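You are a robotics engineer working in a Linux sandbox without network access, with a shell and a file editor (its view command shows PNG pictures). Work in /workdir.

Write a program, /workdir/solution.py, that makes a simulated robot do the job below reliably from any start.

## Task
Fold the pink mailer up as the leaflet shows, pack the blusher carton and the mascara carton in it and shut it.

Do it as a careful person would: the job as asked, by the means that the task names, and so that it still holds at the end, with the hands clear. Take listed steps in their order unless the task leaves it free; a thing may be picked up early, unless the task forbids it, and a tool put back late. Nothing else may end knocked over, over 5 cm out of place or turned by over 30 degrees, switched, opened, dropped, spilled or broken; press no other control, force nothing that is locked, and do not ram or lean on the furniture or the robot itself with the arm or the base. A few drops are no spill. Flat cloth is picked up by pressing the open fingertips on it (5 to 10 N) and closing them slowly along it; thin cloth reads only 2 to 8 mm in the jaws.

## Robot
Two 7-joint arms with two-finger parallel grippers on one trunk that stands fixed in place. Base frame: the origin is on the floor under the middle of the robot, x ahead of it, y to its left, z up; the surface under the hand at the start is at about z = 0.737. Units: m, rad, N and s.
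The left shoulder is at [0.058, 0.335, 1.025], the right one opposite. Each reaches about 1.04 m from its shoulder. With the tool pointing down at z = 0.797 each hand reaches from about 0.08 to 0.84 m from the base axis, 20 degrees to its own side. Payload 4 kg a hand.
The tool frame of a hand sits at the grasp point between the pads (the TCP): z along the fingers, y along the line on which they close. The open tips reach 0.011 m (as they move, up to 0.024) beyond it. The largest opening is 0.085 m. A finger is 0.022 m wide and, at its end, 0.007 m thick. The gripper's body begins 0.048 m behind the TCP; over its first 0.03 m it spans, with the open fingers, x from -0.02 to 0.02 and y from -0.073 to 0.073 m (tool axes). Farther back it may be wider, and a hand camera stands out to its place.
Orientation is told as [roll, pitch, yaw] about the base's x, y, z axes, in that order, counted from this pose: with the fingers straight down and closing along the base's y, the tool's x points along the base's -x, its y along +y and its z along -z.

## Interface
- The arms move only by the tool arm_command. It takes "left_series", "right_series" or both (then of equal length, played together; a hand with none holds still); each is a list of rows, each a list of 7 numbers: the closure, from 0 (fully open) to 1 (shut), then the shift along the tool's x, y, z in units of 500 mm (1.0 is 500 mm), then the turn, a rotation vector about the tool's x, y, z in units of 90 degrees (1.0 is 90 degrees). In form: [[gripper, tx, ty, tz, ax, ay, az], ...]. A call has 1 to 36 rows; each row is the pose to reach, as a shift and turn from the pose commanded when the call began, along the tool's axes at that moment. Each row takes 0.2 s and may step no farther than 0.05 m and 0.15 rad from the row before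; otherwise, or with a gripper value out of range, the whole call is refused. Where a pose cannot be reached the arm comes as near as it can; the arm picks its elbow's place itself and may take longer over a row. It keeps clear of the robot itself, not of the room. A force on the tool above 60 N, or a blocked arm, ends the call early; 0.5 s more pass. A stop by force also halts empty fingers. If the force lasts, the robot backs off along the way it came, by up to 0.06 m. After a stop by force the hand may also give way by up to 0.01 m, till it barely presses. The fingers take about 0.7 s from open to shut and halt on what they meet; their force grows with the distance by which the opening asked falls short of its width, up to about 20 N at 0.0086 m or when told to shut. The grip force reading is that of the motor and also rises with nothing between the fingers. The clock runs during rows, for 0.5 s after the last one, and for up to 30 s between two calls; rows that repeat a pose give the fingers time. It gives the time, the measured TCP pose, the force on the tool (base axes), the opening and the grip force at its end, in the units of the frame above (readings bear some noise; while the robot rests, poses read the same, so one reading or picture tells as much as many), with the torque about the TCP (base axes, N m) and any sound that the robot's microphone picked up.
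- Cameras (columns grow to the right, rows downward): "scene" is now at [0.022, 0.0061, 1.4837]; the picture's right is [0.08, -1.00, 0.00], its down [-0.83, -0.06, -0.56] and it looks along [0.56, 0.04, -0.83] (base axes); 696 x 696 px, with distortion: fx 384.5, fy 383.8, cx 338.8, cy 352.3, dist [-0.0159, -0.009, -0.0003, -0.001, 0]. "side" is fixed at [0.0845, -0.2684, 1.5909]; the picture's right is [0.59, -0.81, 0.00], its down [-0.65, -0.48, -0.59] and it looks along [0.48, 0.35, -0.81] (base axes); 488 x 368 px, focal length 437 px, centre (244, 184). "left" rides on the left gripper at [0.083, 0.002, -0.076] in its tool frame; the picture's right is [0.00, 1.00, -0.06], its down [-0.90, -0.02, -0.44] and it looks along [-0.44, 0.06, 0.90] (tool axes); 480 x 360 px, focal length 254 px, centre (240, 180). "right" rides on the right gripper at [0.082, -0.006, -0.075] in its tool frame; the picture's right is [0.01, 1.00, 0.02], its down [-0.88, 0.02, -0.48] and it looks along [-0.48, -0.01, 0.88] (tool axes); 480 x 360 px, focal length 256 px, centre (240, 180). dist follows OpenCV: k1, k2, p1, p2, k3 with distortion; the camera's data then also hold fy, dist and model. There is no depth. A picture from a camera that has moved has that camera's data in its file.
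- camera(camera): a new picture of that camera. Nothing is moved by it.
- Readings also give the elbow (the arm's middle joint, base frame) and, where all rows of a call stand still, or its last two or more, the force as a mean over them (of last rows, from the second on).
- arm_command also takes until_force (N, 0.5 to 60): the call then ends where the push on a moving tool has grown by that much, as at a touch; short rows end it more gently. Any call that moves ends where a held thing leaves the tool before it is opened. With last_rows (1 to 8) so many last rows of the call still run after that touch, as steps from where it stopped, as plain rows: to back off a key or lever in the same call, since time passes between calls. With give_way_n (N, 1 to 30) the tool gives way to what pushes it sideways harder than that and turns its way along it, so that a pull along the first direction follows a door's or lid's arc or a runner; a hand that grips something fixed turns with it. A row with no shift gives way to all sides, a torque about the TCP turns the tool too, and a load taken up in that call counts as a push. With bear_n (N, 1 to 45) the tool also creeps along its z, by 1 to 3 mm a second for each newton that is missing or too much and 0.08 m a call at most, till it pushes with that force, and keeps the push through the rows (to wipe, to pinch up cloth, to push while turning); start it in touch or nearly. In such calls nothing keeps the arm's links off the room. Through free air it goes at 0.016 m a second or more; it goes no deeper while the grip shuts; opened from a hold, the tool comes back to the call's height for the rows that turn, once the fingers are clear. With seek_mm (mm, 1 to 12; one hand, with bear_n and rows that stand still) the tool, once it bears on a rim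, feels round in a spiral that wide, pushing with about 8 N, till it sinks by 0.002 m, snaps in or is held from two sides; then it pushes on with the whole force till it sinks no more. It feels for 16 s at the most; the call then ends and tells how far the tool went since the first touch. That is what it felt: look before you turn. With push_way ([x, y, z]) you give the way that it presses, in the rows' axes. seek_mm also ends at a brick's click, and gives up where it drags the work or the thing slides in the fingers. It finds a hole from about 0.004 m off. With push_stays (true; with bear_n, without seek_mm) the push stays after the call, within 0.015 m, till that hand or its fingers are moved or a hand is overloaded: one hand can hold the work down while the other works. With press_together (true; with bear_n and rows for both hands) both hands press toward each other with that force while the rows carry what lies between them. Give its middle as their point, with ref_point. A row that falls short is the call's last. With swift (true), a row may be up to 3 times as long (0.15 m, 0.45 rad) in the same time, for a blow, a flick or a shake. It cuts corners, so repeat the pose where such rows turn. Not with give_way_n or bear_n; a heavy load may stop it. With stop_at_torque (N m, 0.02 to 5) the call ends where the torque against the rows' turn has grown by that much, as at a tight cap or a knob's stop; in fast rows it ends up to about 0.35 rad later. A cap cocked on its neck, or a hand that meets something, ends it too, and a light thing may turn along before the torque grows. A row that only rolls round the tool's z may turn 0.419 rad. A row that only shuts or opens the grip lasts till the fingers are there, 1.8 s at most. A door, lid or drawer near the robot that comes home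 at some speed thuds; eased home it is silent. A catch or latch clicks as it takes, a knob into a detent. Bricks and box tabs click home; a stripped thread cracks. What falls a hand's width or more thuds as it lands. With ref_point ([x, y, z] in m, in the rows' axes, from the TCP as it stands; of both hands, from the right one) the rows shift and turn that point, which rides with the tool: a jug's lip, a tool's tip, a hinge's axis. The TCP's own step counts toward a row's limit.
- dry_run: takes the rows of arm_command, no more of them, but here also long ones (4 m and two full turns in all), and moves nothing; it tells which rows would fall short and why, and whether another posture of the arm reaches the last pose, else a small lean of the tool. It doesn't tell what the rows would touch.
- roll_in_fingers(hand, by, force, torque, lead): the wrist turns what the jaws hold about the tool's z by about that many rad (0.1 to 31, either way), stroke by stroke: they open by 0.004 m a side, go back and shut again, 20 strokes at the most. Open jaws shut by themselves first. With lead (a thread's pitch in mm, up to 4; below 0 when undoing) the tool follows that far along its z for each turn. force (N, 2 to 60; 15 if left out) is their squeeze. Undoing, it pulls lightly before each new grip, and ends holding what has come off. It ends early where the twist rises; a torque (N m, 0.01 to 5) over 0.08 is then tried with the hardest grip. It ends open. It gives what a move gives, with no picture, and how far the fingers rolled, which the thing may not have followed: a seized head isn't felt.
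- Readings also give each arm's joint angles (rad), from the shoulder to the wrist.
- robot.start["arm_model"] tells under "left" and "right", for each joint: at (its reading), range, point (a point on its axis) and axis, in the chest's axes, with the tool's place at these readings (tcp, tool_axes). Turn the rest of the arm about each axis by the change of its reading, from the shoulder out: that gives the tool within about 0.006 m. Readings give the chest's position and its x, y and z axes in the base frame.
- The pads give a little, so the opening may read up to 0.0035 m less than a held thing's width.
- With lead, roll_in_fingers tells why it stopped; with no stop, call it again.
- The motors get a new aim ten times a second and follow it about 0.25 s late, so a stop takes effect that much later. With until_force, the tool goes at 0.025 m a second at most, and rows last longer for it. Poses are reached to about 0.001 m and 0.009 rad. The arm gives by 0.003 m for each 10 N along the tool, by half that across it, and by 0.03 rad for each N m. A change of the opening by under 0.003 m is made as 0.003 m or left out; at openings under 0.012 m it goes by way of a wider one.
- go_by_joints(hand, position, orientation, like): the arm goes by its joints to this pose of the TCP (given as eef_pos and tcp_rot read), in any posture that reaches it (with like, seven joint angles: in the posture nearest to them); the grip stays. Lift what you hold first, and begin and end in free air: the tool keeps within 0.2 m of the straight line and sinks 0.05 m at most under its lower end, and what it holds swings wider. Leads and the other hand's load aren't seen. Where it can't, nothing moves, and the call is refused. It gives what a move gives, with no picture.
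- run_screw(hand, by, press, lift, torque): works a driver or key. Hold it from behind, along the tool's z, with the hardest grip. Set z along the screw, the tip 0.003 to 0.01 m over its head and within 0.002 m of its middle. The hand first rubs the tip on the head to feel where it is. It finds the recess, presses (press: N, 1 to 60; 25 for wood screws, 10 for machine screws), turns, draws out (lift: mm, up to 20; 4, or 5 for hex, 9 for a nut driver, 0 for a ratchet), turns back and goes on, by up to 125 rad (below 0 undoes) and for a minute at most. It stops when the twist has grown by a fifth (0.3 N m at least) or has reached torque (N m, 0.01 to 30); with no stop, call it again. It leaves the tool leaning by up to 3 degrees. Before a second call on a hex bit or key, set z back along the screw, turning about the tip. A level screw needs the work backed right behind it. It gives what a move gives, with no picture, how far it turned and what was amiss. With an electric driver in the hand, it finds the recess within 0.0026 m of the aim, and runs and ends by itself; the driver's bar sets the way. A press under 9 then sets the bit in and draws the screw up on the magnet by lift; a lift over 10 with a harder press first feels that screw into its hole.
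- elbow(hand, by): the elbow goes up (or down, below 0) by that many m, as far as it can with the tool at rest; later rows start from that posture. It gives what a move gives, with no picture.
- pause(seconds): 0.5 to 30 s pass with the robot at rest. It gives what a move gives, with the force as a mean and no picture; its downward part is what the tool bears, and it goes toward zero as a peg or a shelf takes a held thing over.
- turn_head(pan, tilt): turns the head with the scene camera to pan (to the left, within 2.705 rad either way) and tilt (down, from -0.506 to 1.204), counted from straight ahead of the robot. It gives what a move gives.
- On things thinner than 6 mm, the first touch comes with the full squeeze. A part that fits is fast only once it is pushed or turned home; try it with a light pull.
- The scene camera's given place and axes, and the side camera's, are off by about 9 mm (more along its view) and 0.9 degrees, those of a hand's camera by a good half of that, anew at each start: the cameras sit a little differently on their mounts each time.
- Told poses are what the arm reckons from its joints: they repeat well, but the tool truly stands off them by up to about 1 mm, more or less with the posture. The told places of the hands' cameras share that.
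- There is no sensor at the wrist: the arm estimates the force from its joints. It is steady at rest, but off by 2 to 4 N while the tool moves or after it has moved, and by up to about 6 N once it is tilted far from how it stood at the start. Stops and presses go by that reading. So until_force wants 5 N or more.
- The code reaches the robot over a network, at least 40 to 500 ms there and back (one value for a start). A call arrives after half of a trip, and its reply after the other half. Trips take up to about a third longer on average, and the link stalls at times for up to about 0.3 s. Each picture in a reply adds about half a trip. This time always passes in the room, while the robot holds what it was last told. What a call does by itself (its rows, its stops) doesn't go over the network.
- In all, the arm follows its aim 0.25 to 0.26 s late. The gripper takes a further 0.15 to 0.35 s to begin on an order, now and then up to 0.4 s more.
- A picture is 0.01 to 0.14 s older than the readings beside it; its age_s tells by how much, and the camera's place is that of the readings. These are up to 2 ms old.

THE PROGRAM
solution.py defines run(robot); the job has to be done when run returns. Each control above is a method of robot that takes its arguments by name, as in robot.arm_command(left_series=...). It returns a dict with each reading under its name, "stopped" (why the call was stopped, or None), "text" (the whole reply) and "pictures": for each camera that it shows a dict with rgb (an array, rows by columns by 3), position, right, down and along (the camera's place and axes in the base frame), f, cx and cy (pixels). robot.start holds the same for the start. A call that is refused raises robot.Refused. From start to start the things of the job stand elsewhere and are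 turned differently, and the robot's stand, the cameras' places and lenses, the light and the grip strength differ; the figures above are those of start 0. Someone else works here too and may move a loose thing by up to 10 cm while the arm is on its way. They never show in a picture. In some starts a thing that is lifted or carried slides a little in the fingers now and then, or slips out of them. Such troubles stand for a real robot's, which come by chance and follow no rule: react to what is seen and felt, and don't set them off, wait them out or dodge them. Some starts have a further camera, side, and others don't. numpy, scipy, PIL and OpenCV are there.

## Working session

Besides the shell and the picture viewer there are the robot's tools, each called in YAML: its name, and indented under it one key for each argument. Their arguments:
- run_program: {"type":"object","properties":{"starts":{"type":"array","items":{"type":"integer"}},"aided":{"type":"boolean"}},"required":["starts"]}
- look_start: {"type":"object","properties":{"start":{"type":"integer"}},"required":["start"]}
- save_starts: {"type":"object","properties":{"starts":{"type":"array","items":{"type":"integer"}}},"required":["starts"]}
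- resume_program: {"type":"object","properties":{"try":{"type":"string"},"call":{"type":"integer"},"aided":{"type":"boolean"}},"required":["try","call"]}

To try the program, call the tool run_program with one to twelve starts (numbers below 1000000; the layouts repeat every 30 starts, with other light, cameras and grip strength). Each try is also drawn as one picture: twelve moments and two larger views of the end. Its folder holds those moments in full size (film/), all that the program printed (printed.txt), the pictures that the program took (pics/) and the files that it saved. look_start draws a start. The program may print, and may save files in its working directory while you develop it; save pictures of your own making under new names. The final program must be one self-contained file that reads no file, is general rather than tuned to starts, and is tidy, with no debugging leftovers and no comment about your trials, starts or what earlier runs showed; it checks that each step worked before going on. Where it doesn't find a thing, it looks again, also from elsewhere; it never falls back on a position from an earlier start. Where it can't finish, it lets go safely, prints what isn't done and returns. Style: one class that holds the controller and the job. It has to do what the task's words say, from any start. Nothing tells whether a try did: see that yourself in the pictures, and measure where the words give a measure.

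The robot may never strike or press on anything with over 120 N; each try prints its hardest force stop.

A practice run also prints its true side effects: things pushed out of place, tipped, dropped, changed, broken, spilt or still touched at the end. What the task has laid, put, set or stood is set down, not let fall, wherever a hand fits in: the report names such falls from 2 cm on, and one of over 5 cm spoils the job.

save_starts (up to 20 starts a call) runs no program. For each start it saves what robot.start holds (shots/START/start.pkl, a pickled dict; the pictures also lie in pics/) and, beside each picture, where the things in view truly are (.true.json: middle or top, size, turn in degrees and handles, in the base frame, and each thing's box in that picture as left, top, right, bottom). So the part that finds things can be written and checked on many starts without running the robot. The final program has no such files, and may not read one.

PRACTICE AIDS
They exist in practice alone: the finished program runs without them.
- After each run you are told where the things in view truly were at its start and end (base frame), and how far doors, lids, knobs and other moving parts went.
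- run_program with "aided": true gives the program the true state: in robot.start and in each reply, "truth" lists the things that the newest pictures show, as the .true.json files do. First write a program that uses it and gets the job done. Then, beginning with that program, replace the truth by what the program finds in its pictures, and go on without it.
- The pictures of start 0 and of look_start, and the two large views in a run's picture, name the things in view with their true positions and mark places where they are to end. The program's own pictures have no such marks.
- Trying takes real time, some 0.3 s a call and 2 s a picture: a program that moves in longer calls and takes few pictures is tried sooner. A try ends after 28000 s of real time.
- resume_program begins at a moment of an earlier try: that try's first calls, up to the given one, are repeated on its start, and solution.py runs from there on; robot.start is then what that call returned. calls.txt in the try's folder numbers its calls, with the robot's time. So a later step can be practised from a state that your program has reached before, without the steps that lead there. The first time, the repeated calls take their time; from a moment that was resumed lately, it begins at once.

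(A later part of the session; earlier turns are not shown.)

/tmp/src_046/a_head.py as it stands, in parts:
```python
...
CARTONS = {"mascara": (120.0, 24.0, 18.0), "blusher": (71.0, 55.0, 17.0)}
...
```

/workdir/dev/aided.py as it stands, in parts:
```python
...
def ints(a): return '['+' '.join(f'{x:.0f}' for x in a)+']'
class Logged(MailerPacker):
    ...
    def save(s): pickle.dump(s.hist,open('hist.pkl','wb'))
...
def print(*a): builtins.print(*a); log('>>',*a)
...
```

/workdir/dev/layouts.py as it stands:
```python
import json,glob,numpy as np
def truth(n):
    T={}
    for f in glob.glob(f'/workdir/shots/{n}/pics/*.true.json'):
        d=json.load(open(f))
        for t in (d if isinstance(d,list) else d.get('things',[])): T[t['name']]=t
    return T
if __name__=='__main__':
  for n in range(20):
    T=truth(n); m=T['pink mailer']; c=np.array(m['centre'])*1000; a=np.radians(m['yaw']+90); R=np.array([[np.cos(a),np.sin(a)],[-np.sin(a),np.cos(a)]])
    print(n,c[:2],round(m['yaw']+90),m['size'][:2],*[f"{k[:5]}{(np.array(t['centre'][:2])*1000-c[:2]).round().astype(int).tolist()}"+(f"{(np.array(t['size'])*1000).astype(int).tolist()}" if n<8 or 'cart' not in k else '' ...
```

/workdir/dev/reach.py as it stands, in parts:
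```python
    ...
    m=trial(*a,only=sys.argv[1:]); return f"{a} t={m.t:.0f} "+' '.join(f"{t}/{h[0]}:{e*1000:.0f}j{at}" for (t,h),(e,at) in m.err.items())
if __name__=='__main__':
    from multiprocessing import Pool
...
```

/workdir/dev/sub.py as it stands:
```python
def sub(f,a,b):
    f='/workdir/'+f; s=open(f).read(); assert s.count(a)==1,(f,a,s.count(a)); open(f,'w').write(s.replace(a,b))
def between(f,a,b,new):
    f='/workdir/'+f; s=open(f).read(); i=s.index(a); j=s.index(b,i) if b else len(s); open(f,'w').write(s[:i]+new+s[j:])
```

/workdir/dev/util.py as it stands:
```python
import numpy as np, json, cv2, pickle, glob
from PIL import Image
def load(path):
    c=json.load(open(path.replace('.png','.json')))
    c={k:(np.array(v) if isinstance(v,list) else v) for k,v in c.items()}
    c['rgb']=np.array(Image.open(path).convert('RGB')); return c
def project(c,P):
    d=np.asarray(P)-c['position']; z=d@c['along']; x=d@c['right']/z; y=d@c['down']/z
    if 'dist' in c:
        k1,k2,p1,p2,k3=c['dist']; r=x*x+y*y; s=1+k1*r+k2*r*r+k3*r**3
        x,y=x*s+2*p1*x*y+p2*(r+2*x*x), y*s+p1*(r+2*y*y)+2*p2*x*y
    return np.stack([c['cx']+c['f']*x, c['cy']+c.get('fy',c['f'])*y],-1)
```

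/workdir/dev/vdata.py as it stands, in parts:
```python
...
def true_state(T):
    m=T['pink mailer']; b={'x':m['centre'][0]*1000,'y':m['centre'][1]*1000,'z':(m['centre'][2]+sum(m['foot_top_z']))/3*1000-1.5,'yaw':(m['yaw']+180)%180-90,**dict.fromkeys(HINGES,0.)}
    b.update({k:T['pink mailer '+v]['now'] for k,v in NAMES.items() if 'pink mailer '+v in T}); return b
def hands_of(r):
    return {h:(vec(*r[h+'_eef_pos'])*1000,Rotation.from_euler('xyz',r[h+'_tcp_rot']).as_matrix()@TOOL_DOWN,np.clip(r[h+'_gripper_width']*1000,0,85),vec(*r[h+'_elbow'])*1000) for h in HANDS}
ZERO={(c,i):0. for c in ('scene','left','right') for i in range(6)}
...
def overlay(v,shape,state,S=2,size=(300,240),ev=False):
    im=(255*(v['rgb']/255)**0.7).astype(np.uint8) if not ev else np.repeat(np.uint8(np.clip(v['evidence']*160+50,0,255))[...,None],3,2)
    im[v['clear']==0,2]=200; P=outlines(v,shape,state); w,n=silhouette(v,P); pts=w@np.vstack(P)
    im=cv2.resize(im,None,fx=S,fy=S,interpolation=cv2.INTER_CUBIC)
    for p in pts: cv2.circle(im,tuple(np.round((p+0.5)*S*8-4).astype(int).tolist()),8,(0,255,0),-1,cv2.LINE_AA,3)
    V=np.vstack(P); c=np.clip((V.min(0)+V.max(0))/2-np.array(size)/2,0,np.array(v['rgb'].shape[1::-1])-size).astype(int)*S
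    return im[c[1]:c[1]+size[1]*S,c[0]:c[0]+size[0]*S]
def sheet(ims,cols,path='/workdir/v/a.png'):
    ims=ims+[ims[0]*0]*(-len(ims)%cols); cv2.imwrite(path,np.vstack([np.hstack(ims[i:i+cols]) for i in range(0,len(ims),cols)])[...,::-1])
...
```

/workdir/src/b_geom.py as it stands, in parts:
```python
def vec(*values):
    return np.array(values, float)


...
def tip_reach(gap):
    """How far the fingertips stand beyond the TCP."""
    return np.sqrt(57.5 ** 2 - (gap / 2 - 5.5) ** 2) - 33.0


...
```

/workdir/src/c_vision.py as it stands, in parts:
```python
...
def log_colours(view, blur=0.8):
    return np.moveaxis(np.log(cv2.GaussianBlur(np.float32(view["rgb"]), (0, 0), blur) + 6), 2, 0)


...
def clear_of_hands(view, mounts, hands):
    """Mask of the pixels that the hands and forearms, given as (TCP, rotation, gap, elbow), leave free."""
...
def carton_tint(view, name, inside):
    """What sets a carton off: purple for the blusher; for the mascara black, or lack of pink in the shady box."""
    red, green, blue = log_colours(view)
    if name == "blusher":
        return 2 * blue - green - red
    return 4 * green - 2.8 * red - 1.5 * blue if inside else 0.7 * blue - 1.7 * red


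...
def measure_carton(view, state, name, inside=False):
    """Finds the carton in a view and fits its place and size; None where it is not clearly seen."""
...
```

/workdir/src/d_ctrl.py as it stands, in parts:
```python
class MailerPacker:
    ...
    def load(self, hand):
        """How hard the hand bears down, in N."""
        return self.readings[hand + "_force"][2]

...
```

```bash
cd /workdir; cat src/c_vision.py; ls runs/048_start27/pics | grep png | tail -42 | tr '\n' ' '; tail -75 runs/048_start27/calls.txt | cut -c1-110 | head -30
```

```text
def box_faces(box, eye):
    """Of each panel of the mailer the face that is turned to the eye, in the base frame."""
    frames, faces = {None: (yawed(box["yaw"]), vec(box["x"], box["y"], box["z"]))}, []
    for name, (parent, hinge, axis, outline) in PANELS.items():
        axes, origin = frames[parent]
        fold = turned(axis, box.get(name, 0.0))
        axes, origin = frames[name] = axes @ fold, origin + axes @ (hinge - fold @ hinge)
        face = origin + outline @ axes[:, :2].T
        facing = np.clip((eye - face[0]) @ axes[:, 2] / 15, -1, 1)
        faces.append(face + axes[:, 2] * 1.5 * (1 + facing))
    return faces


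def carton_faces(carton, eye=None):
    corners = vec((1, 1), (-1, 1), (-1, -1), (1, -1)) * (carton["length"] / 2, carton["width"] / 2)
    foot = vec(carton["x"], carton["y"], carton["z"]) + corners @ yawed(carton["yaw"])[:, :2].T
    top = foot + (0, 0, carton["height"])
    return [top] + [vec(foot[i - 1], foot[i], top[i], top[i - 1]) for i in range(4)]


def camera_frame(view, mounts):
    """The camera's place and axes, corrected for how it sits on its mount."""
    error = vec(*[mounts[view["camera"], i] for i in range(6)])
    axes = vec(view["right"], view["down"], view["along"])
    return vec(*view["position"]) * 1000 + error[:3] @ axes, turned(error[3:], 1) @ axes


def lens(view):
    return (vec((view["f"], 0, view["cx"]), (0, view.get("fy", view["f"]), view["cy"]), (0, 0, 1)),
            vec(*view.get("dist", [0] * 5)))


def project(view, mounts, points):
    """Pixels and depths of points of the base frame."""
    eye, axes = camera_frame(view, mounts)
    local = (points - eye) @ axes.T
    rays = local / np.maximum(local[:, 2:], 10)
    matrix, (k1, k2, p1, p2, k3) = lens(view)
    x, y = rays[:, 0], rays[:, 1]
    r2 = np.minimum(x * x + y * y, 2.0)
    radial = 1 + r2 * (k1 + r2 * (k2 + r2 * k3))
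    bent = np.c_[x * radial + 2 * p1 * x * y + p2 * (r2 + 2 * x * x),
                 y * radial + p1 * (r2 + 2 * y * y) + 2 * p2 * x * y]
    return bent * matrix.diagonal()[:2] + matrix[:2, 2], local[:, 2]


def on_plane(view, mounts, pixels, height):
    """Where the rays through pixels meet a level plane."""
    eye, axes = camera_frame(view, mounts)
    flat = cv2.undistortPoints(np.reshape(pixels, (-1, 1, 2)).astype(float), *lens(view))[:, 0]
    rays = np.c_[flat, np.ones(len(flat))] @ axes
    return eye + rays * (height - eye[2]) / np.minimum(rays[:, 2:], -0.05)


def outlines(view, shape, state):
    faces = shape(state, vec(*view["position"]) * 1000)
    return np.split(project(view, state, np.vstack(faces))[0], np.cumsum([len(face) for face in faces[:-1]]))


def filled(view, polygons, scale=1):
    mask = np.zeros(np.multiply(view["rgb"].shape[:2], scale), np.uint8)
    for polygon in polygons:
        cv2.fillPoly(mask, [np.round(polygon * scale * 8).astype(np.int32)], 1, shift=3)
    return mask


def sampled(image, pixels, order=1):
    return map_coordinates(image, [pixels[..., 1], pixels[..., 0]], order=order)


def log_colours(view, blur=0.8):
    return np.moveaxis(np.log(cv2.GaussianBlur(np.float32(view["rgb"]), (0, 0), blur) + 6), 2, 0)


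def silhouette(view, polygons):
    """Points on the rim of the polygons' union, as weights of the corners, and the normals there."""
    corners = np.vstack(polygons)
    weights, normals, first = [], [], 0
    for polygon in polygons:
        sense = np.sign(cv2.contourArea(np.float32(polygon), True))
        for i in range(len(polygon)):
            j = (i + 1) % len(polygon)
            edge = polygon[j] - polygon[i]
            count = min(60, round(np.linalg.norm(edge) / 4))
            if count:
                part = np.zeros((count, len(corners)))
                part[:, first + j] = (np.arange(count) + 0.5) / count
                part[:, first + i] = 1 - part[:, first + j]
                weights.append(part)
                normals += [sense * vec(edge[1], -edge[0]) / np.linalg.norm(edge)] * count
        first += len(polygon)
    weights, normals = np.vstack(weights), np.array(normals)
    probes = (weights @ corners)[:, None] + normals[:, None] * vec(-4, -1.5, 1, 2.5, 4)[:, None]
    covered = sampled(filled(view, polygons, 2), probes * 2, 0)
    keep = (covered[:, 1] > 0) & ~covered[:, 2:].any(1) & sampled(view["clear"], probes, 0).all(1)
    return weights[keep], normals[keep]


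def edge_offsets(view, points, normals, reach):
    """How far along each normal the view's evidence falls off, and whether it clearly does."""
    steps = np.arange(-reach - 3, reach + 3.1, 0.5)
    line = points[:, None] + normals[:, None] * steps[:, None]
    across = normals[:, None, ::-1] * (1.5, -1.5)
    profile = np.mean([sampled(view["evidence"], line + side * across) for side in (-1, 0, 1)], axis=0)
    windows = np.lib.stride_tricks.sliding_window_view(profile, 13, axis=1)
    clipped = np.clip(windows, 0, 1)
    fall = clipped[..., :6].mean(2) - clipped[..., 7:].mean(2)
    fall *= sampled(view["clear"], line[:, 12:], 0)
    best = np.arange(len(points)), (fall * (1 - 0.4 * abs(steps[6:-6]) / reach)).argmax(1)
    slope = np.maximum(-np.diff(windows[best], axis=1), 0) ** 2 + 1e-9
    return steps[6:-6][best[1]] + slope @ np.arange(-2.75, 3, 0.5) / slope.sum(1), fall[best] > 0.35


def fit(views, shape, start, spreads, reaches=(14, 9, 6, 4, 3, 3)):
    """Moves the values named in spreads till the shape's rim lies on the edges seen in the views.

    Returns the new state and the share of the rim that found its edge.
    """
    state, keys = dict(start), list(spreads)
    stiffness = 1 / vec(*spreads.values()) ** 2
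    for reach in reaches:
        matrix = np.diag(stiffness)
        pull = stiffness * [start[key] - state[key] for key in keys]
        matched = [False]
        for view in views:
            polygons = outlines(view, shape, state)
            weights, normals = silhouette(view, polygons)
            points = weights @ np.vstack(polygons)
            offsets, found = edge_offsets(view, points, normals, reach)
            nudged = [np.vstack(outlines(view, shape, {**state, key: state[key] + 0.05})) for key in keys]
            slopes = np.column_stack([((weights @ corners - points) * normals).sum(1) for corners in nudged]) / 0.05
            trust = found / (1 + (offsets / (0.5 * reach)) ** 2) ** 2 / 4
            matrix += slopes.T @ (slopes * trust[:, None])
            pull += slopes.T @ (offsets * trust)
            matched += list(found & (abs(offsets) < 2.5))
        for key, change in zip(keys, np.linalg.solve(matrix, pull)):
            state[key] += change
    return state, np.mean(matched)


def agreement(views, shape, state):
    """How much evidence the shape covers, less what it covers in vain, in square centimetres."""
    total = 0.0
    for view in views:
        covered = (filled(view, outlines(view, shape, state)) & view["clear"]) > 0
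        pixel = np.linalg.norm(vec(*view["position"]) * 1000 - (state["x"], state["y"], state["z"])) / view["f"]
        total += (2 * np.clip(view["evidence"][covered], 0, 1) - 1).sum() * pixel ** 2 / 100
    return total / len(views)


def pinkness(view):
    red, green, blue = log_colours(view)
    return red + blue - 2 * green


def mark_pink(view, state):
    """Scales the view's pinkness so that the mailer reads 1 and the table round it 0."""
    pink, mask = pinkness(view), filled(view, outlines(view, box_faces, state))
    inside = pink[(mask & view["clear"]) > 0]
    around = pink[(cv2.dilate(mask, np.ones((61, 61), np.uint8)) & ~mask & view["clear"]) > 0]
    low = np.median(around) if around.size else 0.0
    high = np.median(inside) if inside.size else 0.0
    view["evidence"] = (pink - low) / max(high - low, 0.15)


def locate_box(view, state):
    """Searches the whole picture for the mailer as it is folded now, at any turn."""
    pink = pinkness(view)[::2, ::2]
    pink = np.clip(pink, np.median(pink), np.percentile(pink, 99.8))
    for _ in range(2):
        found = []
        for yaw in range(-66, 67, 6):
            mask = filled(view, outlines(view, box_faces, {**state, "yaw": yaw}))[::2, ::2]
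            left, top, width, height = cv2.boundingRect(cv2.dilate(mask, np.ones((11, 11), np.uint8)))
            match = cv2.matchTemplate(pink, np.float32(mask[top:top + height, left:left + width]), cv2.TM_CCOEFF_NORMED)
            _, score, _, corner = cv2.minMaxLoc(match)
            found.append((score, yaw, 2 * (corner[0] - left), 2 * (corner[1] - top)))
        _, yaw, *shift = max(found)
        pixel = project(view, state, vec((state["x"], state["y"], state["z"])))[0] + shift
        x, y, _ = on_plane(view, state, pixel, state["z"])[0]
        state = {**state, "x": np.clip(x, 200, 750), "y": np.clip(y, -400, 400), "yaw": yaw}
    return state


def clear_of_hands(view, mounts, hands):
    """Mask of the pixels that the hands and forearms, given as (TCP, rotation, gap, elbow), leave free."""
    clear = np.ones(view["rgb"].shape[:2], np.uint8)
    for hand, (tcp, rotation, gap, elbow) in hands.items():
        balls = [(0, side * (gap / 2 + y), tip_reach(gap) - z, radius) for side in (1, -1)
                 for y, z, radius in ((3, 6, 14), (4, 20, 14), (8, 34, 17), (16, 52, 23), (25, 75, 26))]
        if hand != view["camera"]:
            balls += [(83, 0, -76, 28), (55, 0, -150, 48), (0, 45, -70, 25), (0, -45, -70, 25)]
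            balls += [(0, 0, -z, 54) for z in range(100, 340, 30)]
            balls += [(*point, 58) for point in np.linspace((0, 0, -310), rotation.T @ (elbow - tcp), 10)]
        balls = np.array(balls)
        pixels, depths = project(view, mounts, tcp + balls[:, :3] @ rotation.T)
        for pixel, depth, radius in zip(pixels, depths, balls[:, 3]):
            if depth > 1.5 * radius:
                cv2.circle(clear, tuple(map(int, pixel)), int(view["f"] * radius / depth) + 2, 0, -1)
    return clear


def calibrate(views, state):
    """Fits the flat mailer's place together with how the cameras sit on their mounts."""
    for reaches in ((24, 18, 14, 9), (9, 6, 4, 3, 3)):
        for view in views:
            mark_pink(view, state)
        state, share = fit(views, box_faces, state, {**PLACE, "z": 10, **MOUNTS}, reaches)
    return state, share


def track_box(views, state, folds):
    """Fits the mailer's place and folds after an attempt at the given ones, which may have gone wrong."""
    def likeliest(options):
        return max(options, key=lambda option: agreement(views, box_faces, option)
                   - sum(abs(option[hinge] - angle) for hinge, angle in folds.items()) / 90)

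    def settled(guess, spreads, reaches):
        guess, share = fit(views, box_faces, guess, spreads, reaches)
        return {**guess, **{hinge: min(guess[hinge], 91) for hinge in ("front", "back", "lid")}}, share

    stages = [{hinge: state[hinge] + (angle - state[hinge]) * part for hinge, angle in folds.items()}
              for part in np.linspace(1, 0, 11 if folds else 1)]
    for view in views:
        mark_pink(view, {**state, **folds})
    for reaches in ((20, 14, 9, 6), (9, 6)):
        state, _ = settled(likeliest([{**state, **stage} for stage in stages]), PLACE, reaches)
    for _ in range(2):
        for hinge in folds:
            angles = range(-72, 91, 6) if hinge == "lid" else range(-48, 91, 6) if "ear" in hinge else range(0, 91, 6)
            state = likeliest([state] + [{**state, hinge: angle} for angle in angles])
        loose = ["lid", "flap", "left wing", "right wing"]
        if max(state["left outer"], state["right outer"]) < 75:
            loose += ["back"] + [hinge for hinge in HINGES if "ear" in hinge]
        state, share = settled(state, {**PLACE, **dict.fromkeys(loose, 4)}, (9, 6, 4, 3))
    return state, share


def clear_of_box(view, state, inside):
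    """Mask of the pixels that show the inside of the open mailer, or of those that show the table round it."""
    polygons = dict(zip(PANELS, outlines(view, box_faces, state)))
    if not inside:
        return 1 - filled(view, polygons.values())
    rim = vec((49, 82, 64), (-49, 82, 64), (-49, -82, 64), (49, -82, 64)) @ yawed(state["yaw"]).T
    opening = filled(view, [project(view, state, rim + (state["x"], state["y"], state["z"]))[0]])
    return opening & ~filled(view, [polygons[name] for name in ("flap", "left wing", "right wing")])


def carton_tint(view, name, inside):
    """What sets a carton off: purple for the blusher; for the mascara black, or lack of pink in the shady box."""
    red, green, blue = log_colours(view)
    if name == "blusher":
        return 2 * blue - green - red
    return 4 * green - 2.8 * red - 1.5 * blue if inside else 0.7 * blue - 1.7 * red


def locate_carton(view, tint, state, name):
    """The place where a patch of the carton's size stands out most from all four sides, and by how much."""
    length, width, height = CARTONS[name]
    xs, ys = np.meshgrid(np.arange(-150, 1250, 4.0), np.arange(-700, 700, 4.0))
    pixels, _ = project(view, state, np.c_[xs.ravel(), ys.ravel(), np.full(xs.size, state["z"] + 14)])
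    pixels = pixels.reshape(*xs.shape, 2)
    seen = (sampled(view["clear"], pixels, 0) > 0) & (xs > state["x"] - 130) & (xs < 950)
    table = sampled(tint, pixels)
    table = np.float32(np.clip(table - np.median(table[seen]), -0.3, 1.5) * seen if seen.any() else seen)
    rows, columns = int(width / 4) | 1, int(length / 4) | 1
    found = []
    for yaw in range(0, 180, 5):
        turn = cv2.getRotationMatrix2D((175, 175), yaw, 1)
        level = cv2.warpAffine(table, turn, table.shape)
        flanks = [np.roll(cv2.blur(level, size), side * shift, axis) for side in (1, -1)
                  for size, shift, axis in (((columns, 3), rows // 2 + 4, 0), ((3, rows), columns // 2 + 4, 1))]
        _, score, _, peak = cv2.minMaxLoc(cv2.blur(level, (columns, rows)) - np.maximum(np.max(flanks, 0), 0))
        found.append((score, yaw, *cv2.invertAffineTransform(turn) @ (*peak, 1)))
    score, yaw, column, row = max(found)
    return {"x": xs[0, 0] + 4 * column, "y": ys[0, 0] + 4 * row, "z": state["z"], "yaw": yaw,
            "length": length, "width": width, "height": height}, score


def measure_carton(view, state, name, inside=False):
    """Finds the carton in a view and fits its place and size; None where it is not clearly seen."""
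    tint = carton_tint(view, name, inside)
    carton, score = locate_carton(view, tint, state, name)
    state = {**state, **carton}
    mask = filled(view, outlines(view, carton_faces, state))
    size = np.sqrt(mask.sum())
    around = cv2.dilate(mask, np.ones((int(size / 2) | 1,) * 2, np.uint8)) & ~mask & view["clear"]
    if score < 0.45 or not around.any():
        return None
    low, high = np.median(tint[around > 0]), np.median(tint[mask > 0])
    view = {**view, "evidence": (tint - low) / max(high - low, 0.3)}
    spreads = {"x": 20, "y": 20, "yaw": 20, "length": 5, "width": 4, "height": 2}
    state, share = fit([view], carton_faces, state, spreads, np.maximum(3, np.round(size / vec(7, 10, 15, 25, 25))))
    return {key: state[key] for key in carton} if share > (0.4 if inside else 0.65) else None

311_left.png 312_right.png 314_scene.png 316_left.png 318_scene.png 319_left.png 320_right.png 323_right.png 324_scene.png 326_scene.png 328_left.png 330_scene.png 331_left.png 332_right.png 335_right.png 336_scene.png 338_right.png 340_left.png 342_scene.png 343_left.png 344_right.png 347_right.png 348_scene.png 350_right.png 352_left.png 354_scene.png 355_left.png 356_right.png 359_right.png 360_scene.png 362_right.png 364_left.png 366_scene.png 367_left.png 368_right.png 371_right.png 372_scene.png 374_right.png 376_left.png 378_scene.png 379_left.png 380_right.png 279 612.2 s arm_command
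280 615.2 s arm_command
281 618.8 s arm_command
282 619.0 s camera
283 619.4 s camera
284 619.8 s camera
285 622.4 s arm_command
286 622.6 s camera
287 626.0 s arm_command
288 626.3 s camera
289 628.8 s arm_command
290 629.0 s camera
291 629.4 s camera
292 629.8 s camera
293 633.0 s arm_command
294 634.2 s arm_command
295 634.5 s camera
296 634.9 s camera
297 637.7 s arm_command
298 637.9 s camera
299 641.3 s arm_command
300 641.5 s camera
301 644.0 s arm_command
302 644.3 s camera
303 644.7 s camera
304 645.1 s camera
305 648.4 s arm_command
306 649.6 s arm_command
307 649.8 s camera
308 650.3 s camera
```

```bash
cd /workdir; cat src/a_head.py; cat src/h_top.py
```

```text
"""Folds the pink mailer, packs the blusher and the mascara carton in it and shuts it.

Lengths are in mm and angles in degrees. The box frame lies on the table under the middle of the
mailer's base: u towards the lid, v to the left, z up. A hand pose is (fingertip point, rotation,
jaw gap) in that frame; it is written for the left hand and mirrored for the right one.
"""
import re
from functools import partial

import cv2
import numpy as np
from scipy.ndimage import map_coordinates
from scipy.spatial.transform import Rotation

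HANDS = ("left", "right")
OTHER = {"left": "right", "right": "left"}
MIRROR = {"left": np.eye(3), "right": np.diag([1.0, -1.0, 1.0])}
TOOL_DOWN = np.diag([-1.0, 1.0, -1.0])
OPEN = 85.0
FINGER = 7.3
SLOW_BELOW = 85.0
GRIP_HEIGHT = 6.0
READY = np.array([400.0, 300.0, 1090.0])
POSTURE = [-0.4, 0.6, -1.0, 1.5, 0.5, 1.3, 2.4]
CAMERAS = ("scene",) + HANDS
CARTONS = {"mascara": (120.0, 24.0, 18.0), "blusher": (71.0, 55.0, 17.0)}
PLACE = {"x": 30, "y": 30, "yaw": 10}
MOUNTS = {(camera, index): spread for camera in CAMERAS
          for index, spread in enumerate((7, 7, 10, 0.7, 0.7, 0.7) if camera == "scene" else (4, 4, 8, 0.4, 0.4, 0.4))}
TRIES = 6

    # ---------------------------------------------------------------- the job

    def persist(self, action, folds=None, is_done=None):
        """Repeats an action till it runs through or, where it folds, till a look shows that it worked."""
        for self.tries in range(TRIES):
            trouble = None
            try:
                self.straighten()
                action()
            except self.setbacks as error:
                trouble = error
            if self.workplace is not None:
                self.withdraw()
                self.look(folds)
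            if is_done() if folds else trouble is None:
                return
            trouble = trouble or "the fold did not take"
            print(f"Setback: {trouble}.")
        raise RuntimeError(trouble)

    def make_back_wall(self):
        self.persist(lambda: self.fold_back_wall(self.near_hand()),
                     {"back": 87, "lid": -28, "left back ear": -26, "right back ear": -26},
                     lambda: self.box["back"] > 70)

    def make_front_wall(self):
        self.workplace[0] = max(self.workplace[0] + 30, 410)
        self.persist(lambda: self.fold_front_wall(OTHER[self.near_hand()]),
                     {"front": 86, "left front ear": -20, "right front ear": -20},
                     lambda: self.box["front"] > 65)

    def make_ears(self, hand):
        ears = {hand + " front ear": -1, hand + " back ear": 1}

        def action():
            self.hold_base(OTHER[hand])
            for ear, end in ears.items():
                if self.box[ear] < 72:
                    self.fold_ear(hand, end)

        self.persist(action, dict.fromkeys(ears, 85), lambda: min(self.box[ear] for ear in ears) >= 72)

    def make_side_wall(self, hand):
        clicks = self.clicks
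        hinges = [f"{hand} {part}" for part in ("outer", "top", "inner")]
        raised, rolled = dict(zip(hinges, (48, 44, 6))), dict(zip(hinges, (90, 92, 87)))
        hold = partial(self.hold_side_wall if self.locked else self.hold_base, OTHER[hand])

        def raise_it():
            hold()
            for end in () if self.locked else (1, -1):
                self.square_wall(hand, end)
            self.raise_side_wall(hand)

        def roll_it():
            hold()
            self.roll_inner_wall(hand)

        def is_locked():
            return self.clicks > clicks or self.tries > 2 and min(self.box[hinge] for hinge in hinges) > 75

        self.persist(raise_it, raised, lambda: self.box[hand + " outer"] > 33)
        self.persist(roll_it, rolled, is_locked)
        self.locked.append(hand)
        self.box.update({**rolled, "front": 89, "back": 89, hand + " front ear": 89, hand + " back ear": 89})

    def make_wing(self, hand):
        if self.box["lid"] < -21:
            self.persist(lambda: self.raise_lid(hand), {"lid": -13}, lambda: self.box["lid"] > -24)
        self.persist(lambda: self.fold_wing(hand), {hand + " wing": 92}, lambda: self.box[hand + " wing"] > 84)

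    def make_flap(self):
        self.persist(lambda: self.fold_flap(self.near_hand()), {"lid": -33, "flap": 48}, lambda: self.box["flap"] > 30)

    def shut(self):
        self.persist(lambda: self.tuck_lid(self.near_hand()), {"lid": 91, "flap": 88},
                     lambda: self.box["lid"] > (80 if self.tries else 85))

    def let_go(self):
        try:
            self.withdraw()
        except self.setbacks as error:
            print(f"The hands could not be drawn clear: {error}.")

    def steps(self):
        return [("find the mailer", partial(self.persist, self.survey)),
                ("fold up the back wall", self.make_back_wall),
                ("fold up the front wall", self.make_front_wall),
                *[(f"fold in the {hand} ears", partial(self.make_ears, hand)) for hand in HANDS],
                *[(f"lock the {hand} side wall", partial(self.make_side_wall, hand)) for hand in HANDS],
                *[(f"fold the {hand} wing", partial(self.make_wing, hand)) for hand in HANDS],
                ("fold the flap", self.make_flap),
                *[(f"pack the {name}", partial(self.persist, partial(self.pack, name))) for name in CARTONS],
                ("shut the lid", self.shut)]

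    def run(self):
        steps = self.steps()
        for index, (_, step) in enumerate(steps):
            try:
                step()
            except self.setbacks as error:
                self.let_go()
                print(f"Stopped: {error}. Not done: {', '.join(task for task, _ in steps[index:])}.")
                return
        print("The mailer is folded, packed and shut.")
```

```bash
cd /workdir; rm -f v/a.png; python - <<'E'
from PIL import Image
d='runs/048_start27/pics/'
im=Image.new('RGB',(696+480,720))
im.paste(Image.open(d+'314_scene.png'),(0,0))
im.paste(Image.open(d+'316_left.png'),(696,0))
im.paste(Image.open(d+'340_left.png'),(696,360))
im.save('v/a.png')
E
```

```text
(no output)
```

View /workdir/v/a.png

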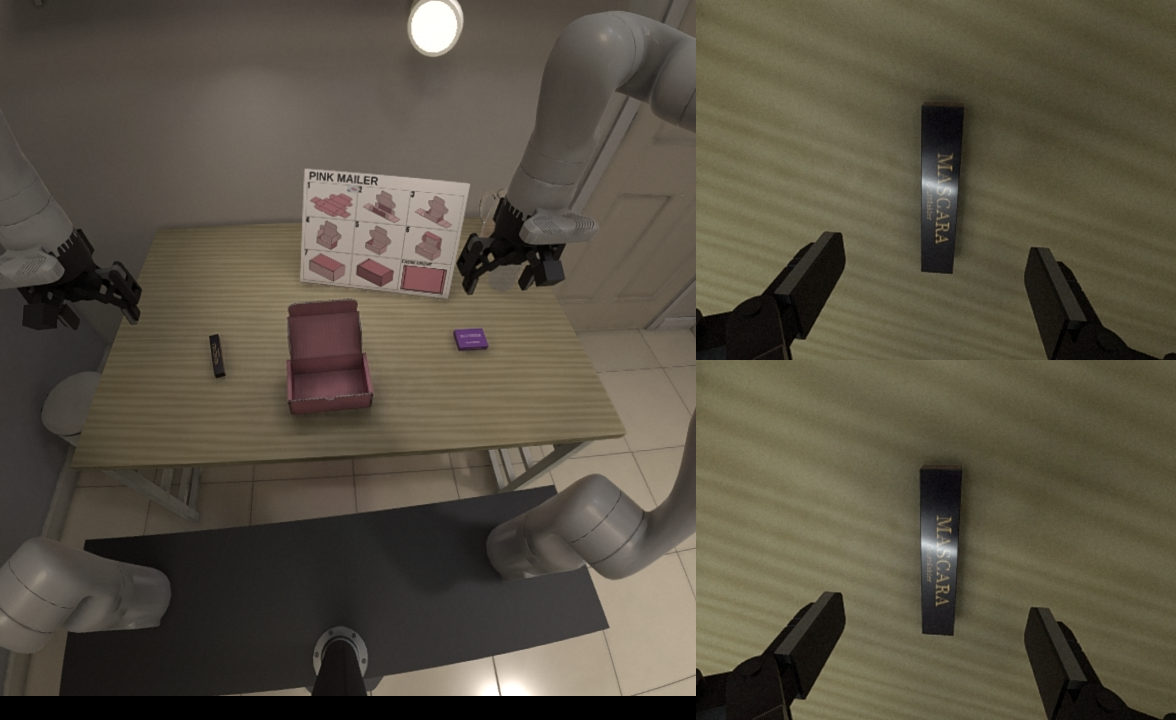

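```bash
cd /workdir; cat dev/t_carton.py | head -60; cat dev/vdata.py | head -70; cat runs/048_start27/pics/316_left.json | head -c 900
```

```text
"""usage: t_carton.py [shots] rundirs..."""
import sys; sys.path.insert(0,'/workdir/dev')
import vdata; from vdata import *
from layouts import truth
I={}
_l,_f=vdata.locate_carton,vdata.fit
def l_(*a): r=_l(*a); I.update(s=r[1],q=0); return r
def f_(*a): r=_f(*a); I['q']=r[1]; return r
vdata.locate_carton=l_; vdata.fit=f_
def err(c,t):
    i=f"s{I['s']:.2f} q{I['q']:.2f} "
    if c is None: return i+'None'
    if t is None: return i+ints([c['x'],c['y'],c['yaw']])
    return i+ints([c['x']-t['centre'][0]*1000,c['y']-t['centre'][1]*1000,(c['yaw']-t['yaw']+90)%180-90,c['length']-t['size'][0]*1000,c['width']-t['size'][1]*1000])
for d in sys.argv[1:]:
  if d=='shots':
    for n in range(20):
        T=truth(n); st=pickle.load(open(f'/workdir/shots/{n}/start.pkl','rb')); v=dict(st['pictures']['scene'],camera='scene'); v['clear']=clear_of_hands(v,ZERO,hands_of(st))
        s={**ZERO,**true_state(T)}; print(n,*[err(measure_carton(v,s,k),T[k+' carton']) for k in CARTONS])
    continue
  print(d); M=list(pickle.load(open(d+'/marks.pkl','rb')).values())[-1][1]['mounts']
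  for l in looks(d):
    k=l['tag']
    if k not in CARTONS or len(l['files'])>2: continue
    s={**M,**l['box']}
    for v in views_of(l,M):
        ins=v['camera']!='scene' and abs(v['position'][1]*1000-s['y'])<100
        v['clear']&=clear_of_box(v,s,ins)
        print(' ',l['n'],v['camera'],'in' if ins else 'out',*[err(measure_carton(v,dict(s,z=s['z']+3*ins),k,ins),l['T'].get(k+' carton')) for k in CARTONS],sep=' | ')
"""Looks saved by runs, with the truth."""
import sys,glob,pickle,os,time; sys.path.insert(0,'/workdir/dev')
from util import load
exec(''.join(open(f).read() for f in sorted(glob.glob('/workdir/src/[a-h]_*.py'))))
_a=open('/workdir/dev/aided.py').read(); exec(_a[:_a.index('class Logged')])
def true_state(T):
    m=T['pink mailer']; b={'x':m['centre'][0]*1000,'y':m['centre'][1]*1000,'z':(m['centre'][2]+sum(m['foot_top_z']))/3*1000-1.5,'yaw':(m['yaw']+180)%180-90,**dict.fromkeys(HINGES,0.)}
    b.update({k:T['pink mailer '+v]['now'] for k,v in NAMES.items() if 'pink mailer '+v in T}); return b
def hands_of(r):
    return {h:(vec(*r[h+'_eef_pos'])*1000,Rotation.from_euler('xyz',r[h+'_tcp_rot']).as_matrix()@TOOL_DOWN,np.clip(r[h+'_gripper_width']*1000,0,85),vec(*r[h+'_elbow'])*1000) for h in HANDS}
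ZERO={(c,i):0. for c in ('scene','left','right') for i in range(6)}
def looks(d):
    H=pickle.load(open(d+'/hist.pkl','rb')); files=[f for f in sorted(glob.glob(d+'/pics/*.png')) if not os.path.basename(f).startswith('000')]
    off=int(os.path.basename(files[-1])[:3])-[r['n'] for r in H if r['control']=='camera'][-1]
    out=[]; T={}; prev=None
    for r in H:
        for t in r.get('truth') or []: T[t['name']]=t
        if 'left_eef_pos' in r: rd=r
        if r['control']=='camera':
            f=f"{d}/pics/{r['n']+off:03d}_{r['camera']}.png"
            if not os.path.exists(f): continue
            if prev!='camera' or not out or any(r['camera'] in g for g in out[-1]['files']): out.append(dict(tag=r['tag'],n=r['n'],files=[],readings=rd,box=r['box']))
            out[-1]['files'].append(f); out[-1]['T']=dict(T)
            if T: out[-1]['truth']=true_state(T)
        prev=r['control']
    return out
def views_of(L,mounts=ZERO):
    vs=[dict(load(f),camera=f.split('_')[-1][:-4]) for f in L['files']]
    for v in vs: v['clear']=clear_of_hands(v,mounts,hands_of(L['readings']))
    return vs
def overlay(v,shape,state,S=2,size=(300,240),ev=False):
    im=(255*(v['rgb']/255)**0.7).astype(np.uint8) if not ev else np.repeat(np.uint8(np.clip(v['evidence']*160+50,0,255))[...,None],3,2)
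    im[v['clear']==0,2]=200; P=outlines(v,shape,state); w,n=silhouette(v,P); pts=w@np.vstack(P)
    im=cv2.resize(im,None,fx=S,fy=S,interpolation=cv2.INTER_CUBIC)
    for p in pts: cv2.circle(im,tuple(np.round((p+0.5)*S*8-4).astype(int).tolist()),8,(0,255,0),-1,cv2.LINE_AA,3)
    V=np.vstack(P); c=np.clip((V.min(0)+V.max(0))/2-np.array(size)/2,0,np.array(v['rgb'].shape[1::-1])-size).astype(int)*S
    return im[c[1]:c[1]+size[1]*S,c[0]:c[0]+size[0]*S]
def sheet(ims,cols,path='/workdir/v/a.png'):
    ims=ims+[ims[0]*0]*(-len(ims)%cols); cv2.imwrite(path,np.vstack([np.hstack(ims[i:i+cols]) for i in range(0,len(ims),cols)])[...,::-1])
def f1(a): return '['+' '.join(f'{x:.1f}' for x in a)+']'
{"position": [0.473, 0.2219, 0.9051], "right": [-0.2201, 0.9733, -0.0647], "down": [0.886, 0.2272, 0.4042], "along": [0.4081, 0.0317, -0.9123], "f": 253.5, "cx": 240.0, "cy": 180.0, "age_s": 0.035}
```

```bash
cd /workdir; cat > dev/t_over.py <<'E'
"""Hand views over cartons in any run (aided or not): score and share of the measurement."""
import sys,json; sys.path.insert(0,'/workdir/dev')
import vdata; from vdata import *
from multiprocessing import Pool
I={}
_l,_f=vdata.locate_carton,vdata.fit
def l_(*a): r=_l(*a); I.update(s=r[1],q=0); return r
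def f_(*a): r=_f(*a); I['q']=r[1]; I['st']=r[0]; return r
vdata.locate_carton=l_; vdata.fit=f_
def overs(d):
    out=[]
    for f in sorted(glob.glob(d+'/pics/*_left.json')+glob.glob(d+'/pics/*_right.json')):
        j=json.load(open(f))
        if 0.875<j['position'][2]<0.92 and -0.94<j['along'][2]<-0.84 and abs(j['right'][2])<0.12: out.append(f[:-5]+'.png')
    return out
def view(f):
    v=dict(load(f),camera=f.split('_')[-1][:-4]); a=vec(*v['along']); r=vec(*v['right']); r[2]=0; r/=np.linalg.norm(r)
    R=np.c_[np.cross(r,(0,0,-1)),r,(0,0,-1)]; tcp=vec(*v['position'])*1000-R@(83,0,-76)
    v['clear']=clear_of_hands(v,ZERO,{v['camera']:(tcp,R,85.,tcp)}); return v,tcp
def one(f):
    v,tcp=view(f); s={**ZERO,'x':tcp[0]-50,'y':0,'z':tcp[2]-tip_reach(85)-70}; o=[]
    for k in CARTONS:
        c=measure_carton(v,s,k); o.append((I['s'],I['q'],None if c is None else (c['x']-tcp[0],c['y']-tcp[1],c['length'],c['width'])))
    return o
if __name__=='__main__':
    F=[f for d in sys.argv[1:] for f in overs(d)]
    with Pool(4) as p: O=p.map(one,F)
    pickle.dump(dict(zip(F,O)),open('/tmp/over.pkl','wb'))
    for f,o in zip(F,O):
        good=[r for r in o if r[2] and np.hypot(*r[2][:2])<25 and r[0]>0.7 and r[1]>0.85]
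        if not good or os.environ.get('ALL'): print(f[5:].replace('/pics',''),*[f"s{s:.2f} q{q:.2f} {ints(c) if c else None}" for s,q,c in o],sep=' | ')
    print(len(F))
E
nproc; time python dev/t_over.py runs/04[0-8]_* runs/03[4-9]_* | tail -50
```

```text
2
040_start13/321_right.png | s0.40 q0.00 None | s1.04 q0.84 [-1 0 77 58]
041_start10/333_right.png | s0.27 q0.00 None | s0.96 q0.81 [-1 -3 73 55]
041_start11/294_left.png | s0.74 q0.75 [-6 8 120 22] | s0.19 q0.00 None
041_start15/295_left.png | s1.08 q0.42 None | s0.13 q0.00 None
041_start33/330_right.png | s0.32 q0.00 None | s0.58 q0.95 [45 69 69 53]
041_start9/310_left.png | s0.61 q0.82 [7 -5 129 26] | s0.25 q0.00 None
046_start46/302_left.png | s0.96 q0.90 [-35 50 122 24] | s0.26 q0.00 None
046_start65/511_right.png | s0.43 q0.00 None | s1.08 q0.83 [-3 4 67 50]
048_start20/292_left.png | s0.86 q0.70 [135 -124 120 24] | s0.20 q0.00 None
048_start21/355_right.png | s0.19 q0.00 None | s0.93 q0.85 [-5 1 69 52]
048_start23/293_left.png | s0.58 q0.67 [-8 2 117 23] | s0.22 q0.00 None
048_start23/305_left.png | s0.58 q0.72 [-9 3 117 23] | s0.21 q0.00 None
048_start27/316_left.png | s0.66 q0.58 None | s0.24 q0.00 None
048_start27/328_left.png | s0.66 q0.63 None | s0.24 q0.00 None
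048_start27/340_left.png | s0.64 q0.62 None | s0.25 q0.00 None
048_start27/352_left.png | s0.63 q0.59 None | s0.25 q0.00 None
048_start27/364_left.png | s0.63 q0.60 None | s0.24 q0.00 None
048_start27/376_left.png | s0.64 q0.58 None | s0.25 q0.00 None
034_start13/036_right.png | s0.45 q0.32 None | s0.59 q0.43 None
034_start13/060_left.png | s0.91 q0.04 None | s0.27 q0.00 None
034_start16/035_left.png | s0.78 q0.37 None | s0.12 q0.00 None
034_start16/075_right.png | s0.79 q0.69 [-116 14 126 26] | s0.10 q0.00 None
034_start16/284_right.png | s0.69 q0.47 None | s0.64 q0.69 [-10 -5 71 43]
034_start2/035_left.png | s0.79 q0.12 None | s0.16 q0.00 None
034_start2/075_right.png | s0.86 q0.23 None | s0.11 q0.00 None
034_start8/036_right.png | s0.15 q0.00 None | s0.05 q0.00 None
034_start8/074_left.png | s0.59 q0.70 [-119 -13 125 27] | s0.14 q0.00 None
036_start2/296_left.png | s0.79 q0.69 [-62 -51 120 22] | s0.19 q0.00 None
036_start8/298_right.png | s0.73 q0.04 None | s0.17 q0.00 None
036_start8/309_right.png | s0.74 q0.32 None | s0.17 q0.00 None
036_start8/320_right.png | s0.75 q0.12 None | s0.16 q0.00 None
038_start13/330_right.png | s0.40 q0.00 None | s1.04 q0.81 [1 -0 77 57]
038_start5/276_left.png | s0.80 q0.74 [-5 -8 116 23] | s0.22 q0.00 None
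110
real	0m18.693s
user	0m31.053s
sys	0m1.286s
```

```bash
cd /workdir; rm -f v/a.png; python - <<'E'
import sys; sys.path.insert(0,'dev')
from t_over import *
F='041_start11/294_left 041_start15/295_left 041_start9/310_left 048_start20/292_left 048_start23/293_left 036_start8/298_right 036_start2/296_left 038_start5/276_left 034_start16/284_right'.split()
ims=[]
for f in F:
    a,b=f.split('/'); v,t=view(f'runs/{a}/pics/{b}.png'); ims.append(v['rgb'])
sheet(ims,3)
E
```

```text
(no output)
```

View /workdir/v/a.png

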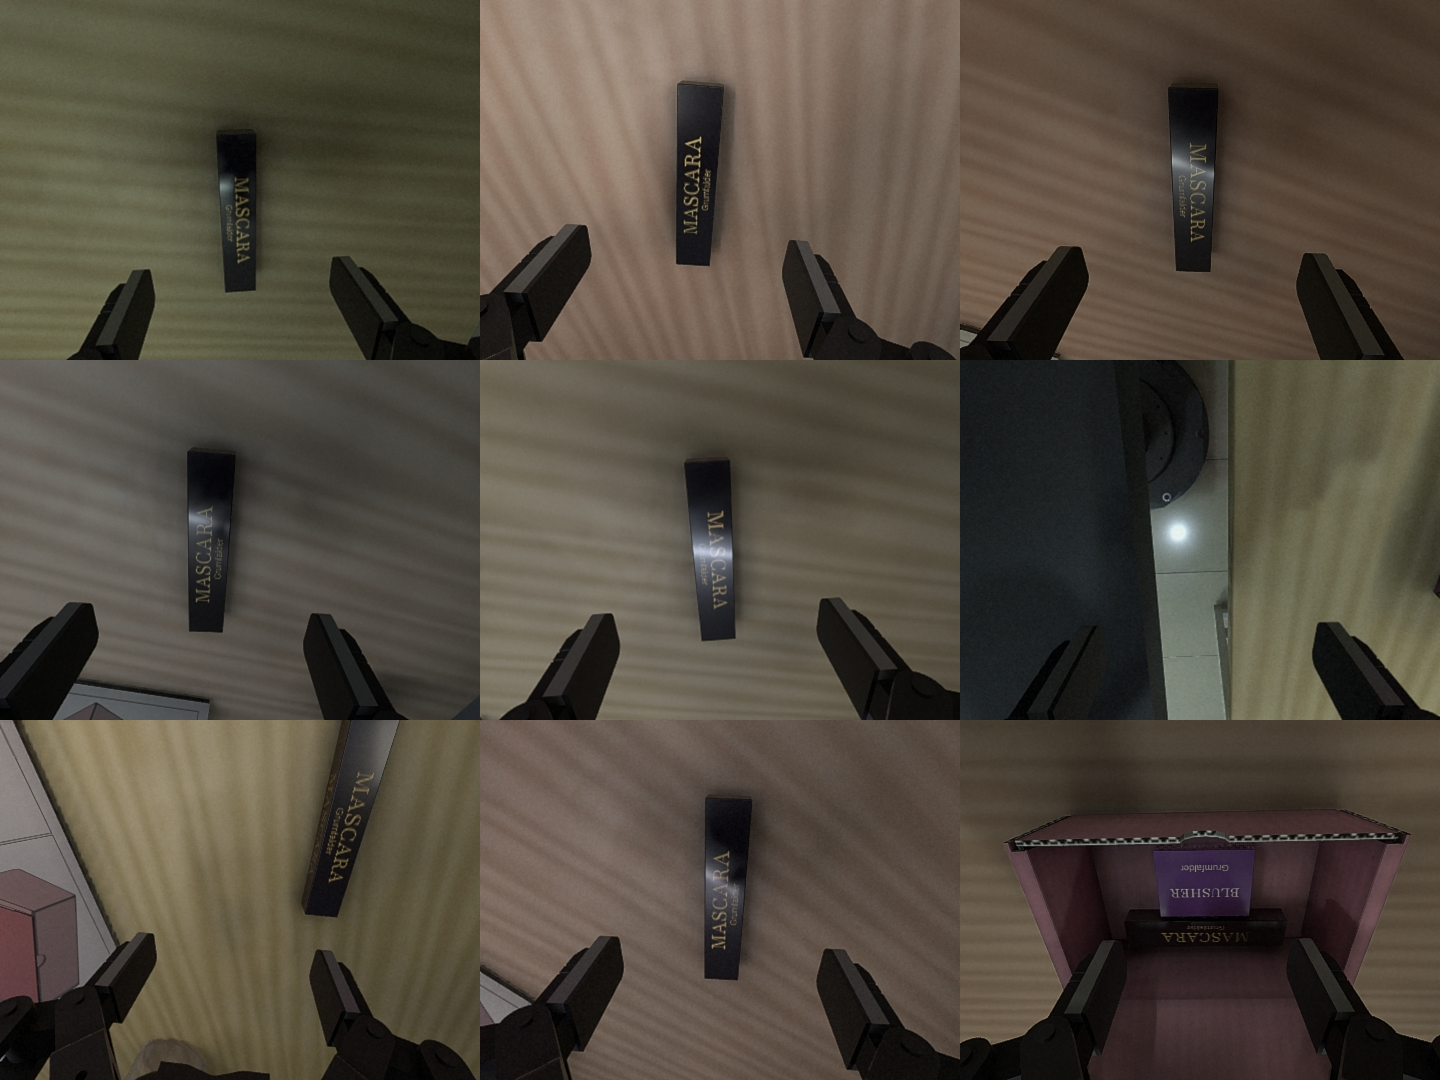

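```bash
cd /workdir; cat > /tmp/t1.py <<'E'
import sys; sys.path.insert(0,'/workdir/dev')
from t_over import *
import vdata
from layouts import truth
O=pickle.load(open('/tmp/over.pkl','rb'))
F=[f for f,o in O.items() if o[1][0]<0.27 and '034_' not in f and '036_start8' not in f]
def mk(k,g):
    def t(view,name,inside):
        r,gr,b=log_colours(view); return k*(b-r)+g*(b-gr)-r
    return t
def job(a):
    k,g=a; vdata.carton_tint=mk(k,g); R=[]
    for f in F:
        v,tcp=view(f); s={**ZERO,'x':tcp[0]-50,'y':0,'z':tcp[2]-tip_reach(85)-70}
        c=measure_carton(v,s,'mascara'); R.append((I['s'],I['q']))
    R=np.array(R); S=[]
    for n in range(20):
        T=truth(n); st=pickle.load(open(f'/workdir/shots/{n}/start.pkl','rb')); v=dict(st['pictures']['scene'],camera='scene'); v['clear']=clear_of_hands(v,ZERO,hands_of(st))
        s={**ZERO,**true_state(T)}; c=measure_carton(v,s,'mascara'); t=T['mascara carton']['centre']
        S.append((I['s'],I['q'],999 if c is None else np.hypot(c['x']-t[0]*1000,c['y']-t[1]*1000)))
    S=np.array(S)
    return f"{k} {g} hand s {np.sort(R[:,0])[:8].round(2)} q {np.sort(R[:,1])[:10].round(2)}\n      scene s {np.sort(S[:,0])[:5].round(2)} q {np.sort(S[:,1])[:5].round(2)} err {np.sort(S[:,2])[-4:].round()}"
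with Pool(2) as p:
    for o in p.map(job,[(0.7,0),(1.5,0),(0.7,0.8),(0.7,1.5),(0,2),(1.2,1.8)]): print(o)
E
python /tmp/t1.py
```

```text
0.7 0 hand s [1. 1. 1. 1. 1. 1. 1. 1.] q [0. 1. 1. 1. 1. 1. 1. 1. 1. 1.]
      scene s [1. 1. 1. 1. 1.] q [1. 1. 1. 1. 1.] err [24. 25. 30. 40.]
1.5 0 hand s [1. 1. 1. 1. 1. 1. 1. 1.] q [0. 1. 1. 1. 1. 1. 1. 1. 1. 1.]
      scene s [1. 1. 1. 1. 1.] q [1. 1. 1. 1. 1.] err [24. 25. 30. 40.]
0.7 0.8 hand s [1. 1. 1. 1. 1. 1. 1. 1.] q [0. 1. 1. 1. 1. 1. 1. 1. 1. 1.]
      scene s [1. 1. 1. 1. 1.] q [1. 1. 1. 1. 1.] err [24. 25. 32. 40.]
0.7 1.5 hand s [1. 1. 1. 1. 1. 1. 1. 1.] q [0. 1. 1. 1. 1. 1. 1. 1. 1. 1.]
      scene s [1. 1. 1. 1. 1.] q [1. 1. 1. 1. 1.] err [24. 25. 30. 40.]
0 2 hand s [1. 1. 1. 1. 1. 1. 1. 1.] q [0. 1. 1. 1. 1. 1. 1. 1. 1. 1.]
      scene s [1. 1. 1. 1. 1.] q [1. 1. 1. 1. 1.] err [24. 25. 30. 40.]
1.2 1.8 hand s [1. 1. 1. 1. 1. 1. 1. 1.] q [1. 1. 1. 1. 1. 1. 1. 1. 1. 1.]
      scene s [1. 1. 1. 1. 1.] q [1. 1. 1. 1. 1.] err [24. 24. 31. 40.]
```

```bash
cd /workdir; sed -i -E 's/\{np.sort\((R|S)\[:,(0|1)\]\)\[:([0-9]+)\]\.round\(2\)\}/{ints(100*np.sort(\1[:,\2])[:\3])}/g; s/\[:8\]/[:14]/; s/\[:10\]/[:16]/' /tmp/t1.py; python /tmp/t1.py
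```

```text
0.7 0 hand s [58 58 61 63 63 64 64 66 66 74 76 79 79 80] q [42 58 58 59 60 62 63 67 69 70 72 74 75 82 86 88]
      scene s [72 77 81 84 84] q [81 96 97 97 97] err [24. 25. 30. 40.]
1.5 0 hand s [72 72 76 77 77 78 78 80 80 84 84 85 87 88] q [39 55 67 83 87 87 87 87 88 88 89 89 90 90 93 93]
      scene s [79 86 86 90 91] q [81 90 96 97 97] err [24. 25. 30. 40.]
0.7 0.8 hand s [69 69 69 76 76 77 77 79 79 82 83 86 86 87] q [47 64 70 81 83 84 84 84 85 86 86 86 87 88 90 90]
      scene s [82 83 84 85 88] q [90 96 96 97 97] err [24. 25. 32. 40.]
0.7 1.5 hand s [74 77 77 85 85 85 85 85 86 86 86 87 89 90] q [41 59 70 84 86 88 89 89 89 89 89 90 90 91 94 94]
      scene s [79 84 89 90 95] q [88 90 96 97 97] err [24. 25. 30. 40.]
0 2 hand s [66 72 73 81 82 82 82 84 84 84 84 86 87 89] q [47 65 70 82 83 84 85 86 86 87 87 88 89 89 89 90]
      scene s [70 85 86 87 91] q [88 90 96 97 97] err [24. 25. 30. 40.]
1.2 1.8 hand s [84 85 87 87 87 90 90 92 93 93 93 93 93 94] q [52 70 77 84 85 90 91 91 92 93 93 93 94 94 94 94]
      scene s [79 85 93 94 96] q [77 89 96 97 97] err [24. 24. 31. 40.]
```

```bash
cd /workdir; python - <<'E'
import sys; sys.path.insert(0,'dev')
from sub import *
sub('src/c_vision.py',"else 0.7 * blue - 1.7 * red","else 2.5 * blue - 1.5 * green - 2 * red")
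E
rm -f v/a.png; python - <<'E'
import sys; sys.path.insert(0,'/workdir/dev')
from t_over import *
F='041_start15/295_left 048_start20/292_left 036_start2/296_left'.split()
ims=[];e=[]
for f in F:
    a,b=f.split('/'); v,tcp=view(f'/workdir/runs/{a}/pics/{b}.png'); s={**ZERO,'x':tcp[0]-50,'y':0,'z':tcp[2]-tip_reach(85)-70}
    c=measure_carton(v,s,'mascara'); print(I['s'],I['q']); ims.append(overlay(v,carton_faces,I['st'],1,(480,360)))
    t=carton_tint(v,'mascara',False); v['evidence']=(t-np.median(t))/1.5; e.append(overlay(v,carton_faces,I['st'],1,(480,360),True))
sheet(ims+e,3)
E
cat runs/048_start20/printed.txt; ls runs/048_start20/pics | grep png | sed -n '/^2[89]/p;/^3[0-2]/p' | tr '\n' ' '
```

```text
1.137932538986206 0.4117647058823529
0.9306889772415161 0.696969696969697
0.9128623604774475 0.7058823529411765
Setback: the fingers missed the mascara.
The mailer is folded, packed and shut.
286_scene.png 287_left.png 288_right.png 290_scene.png 292_left.png 301_scene.png 302_left.png 303_right.png 306_right.png 307_scene.png 309_scene.png 311_left.png 317_scene.png 325_left.png 327_scene.png 
```

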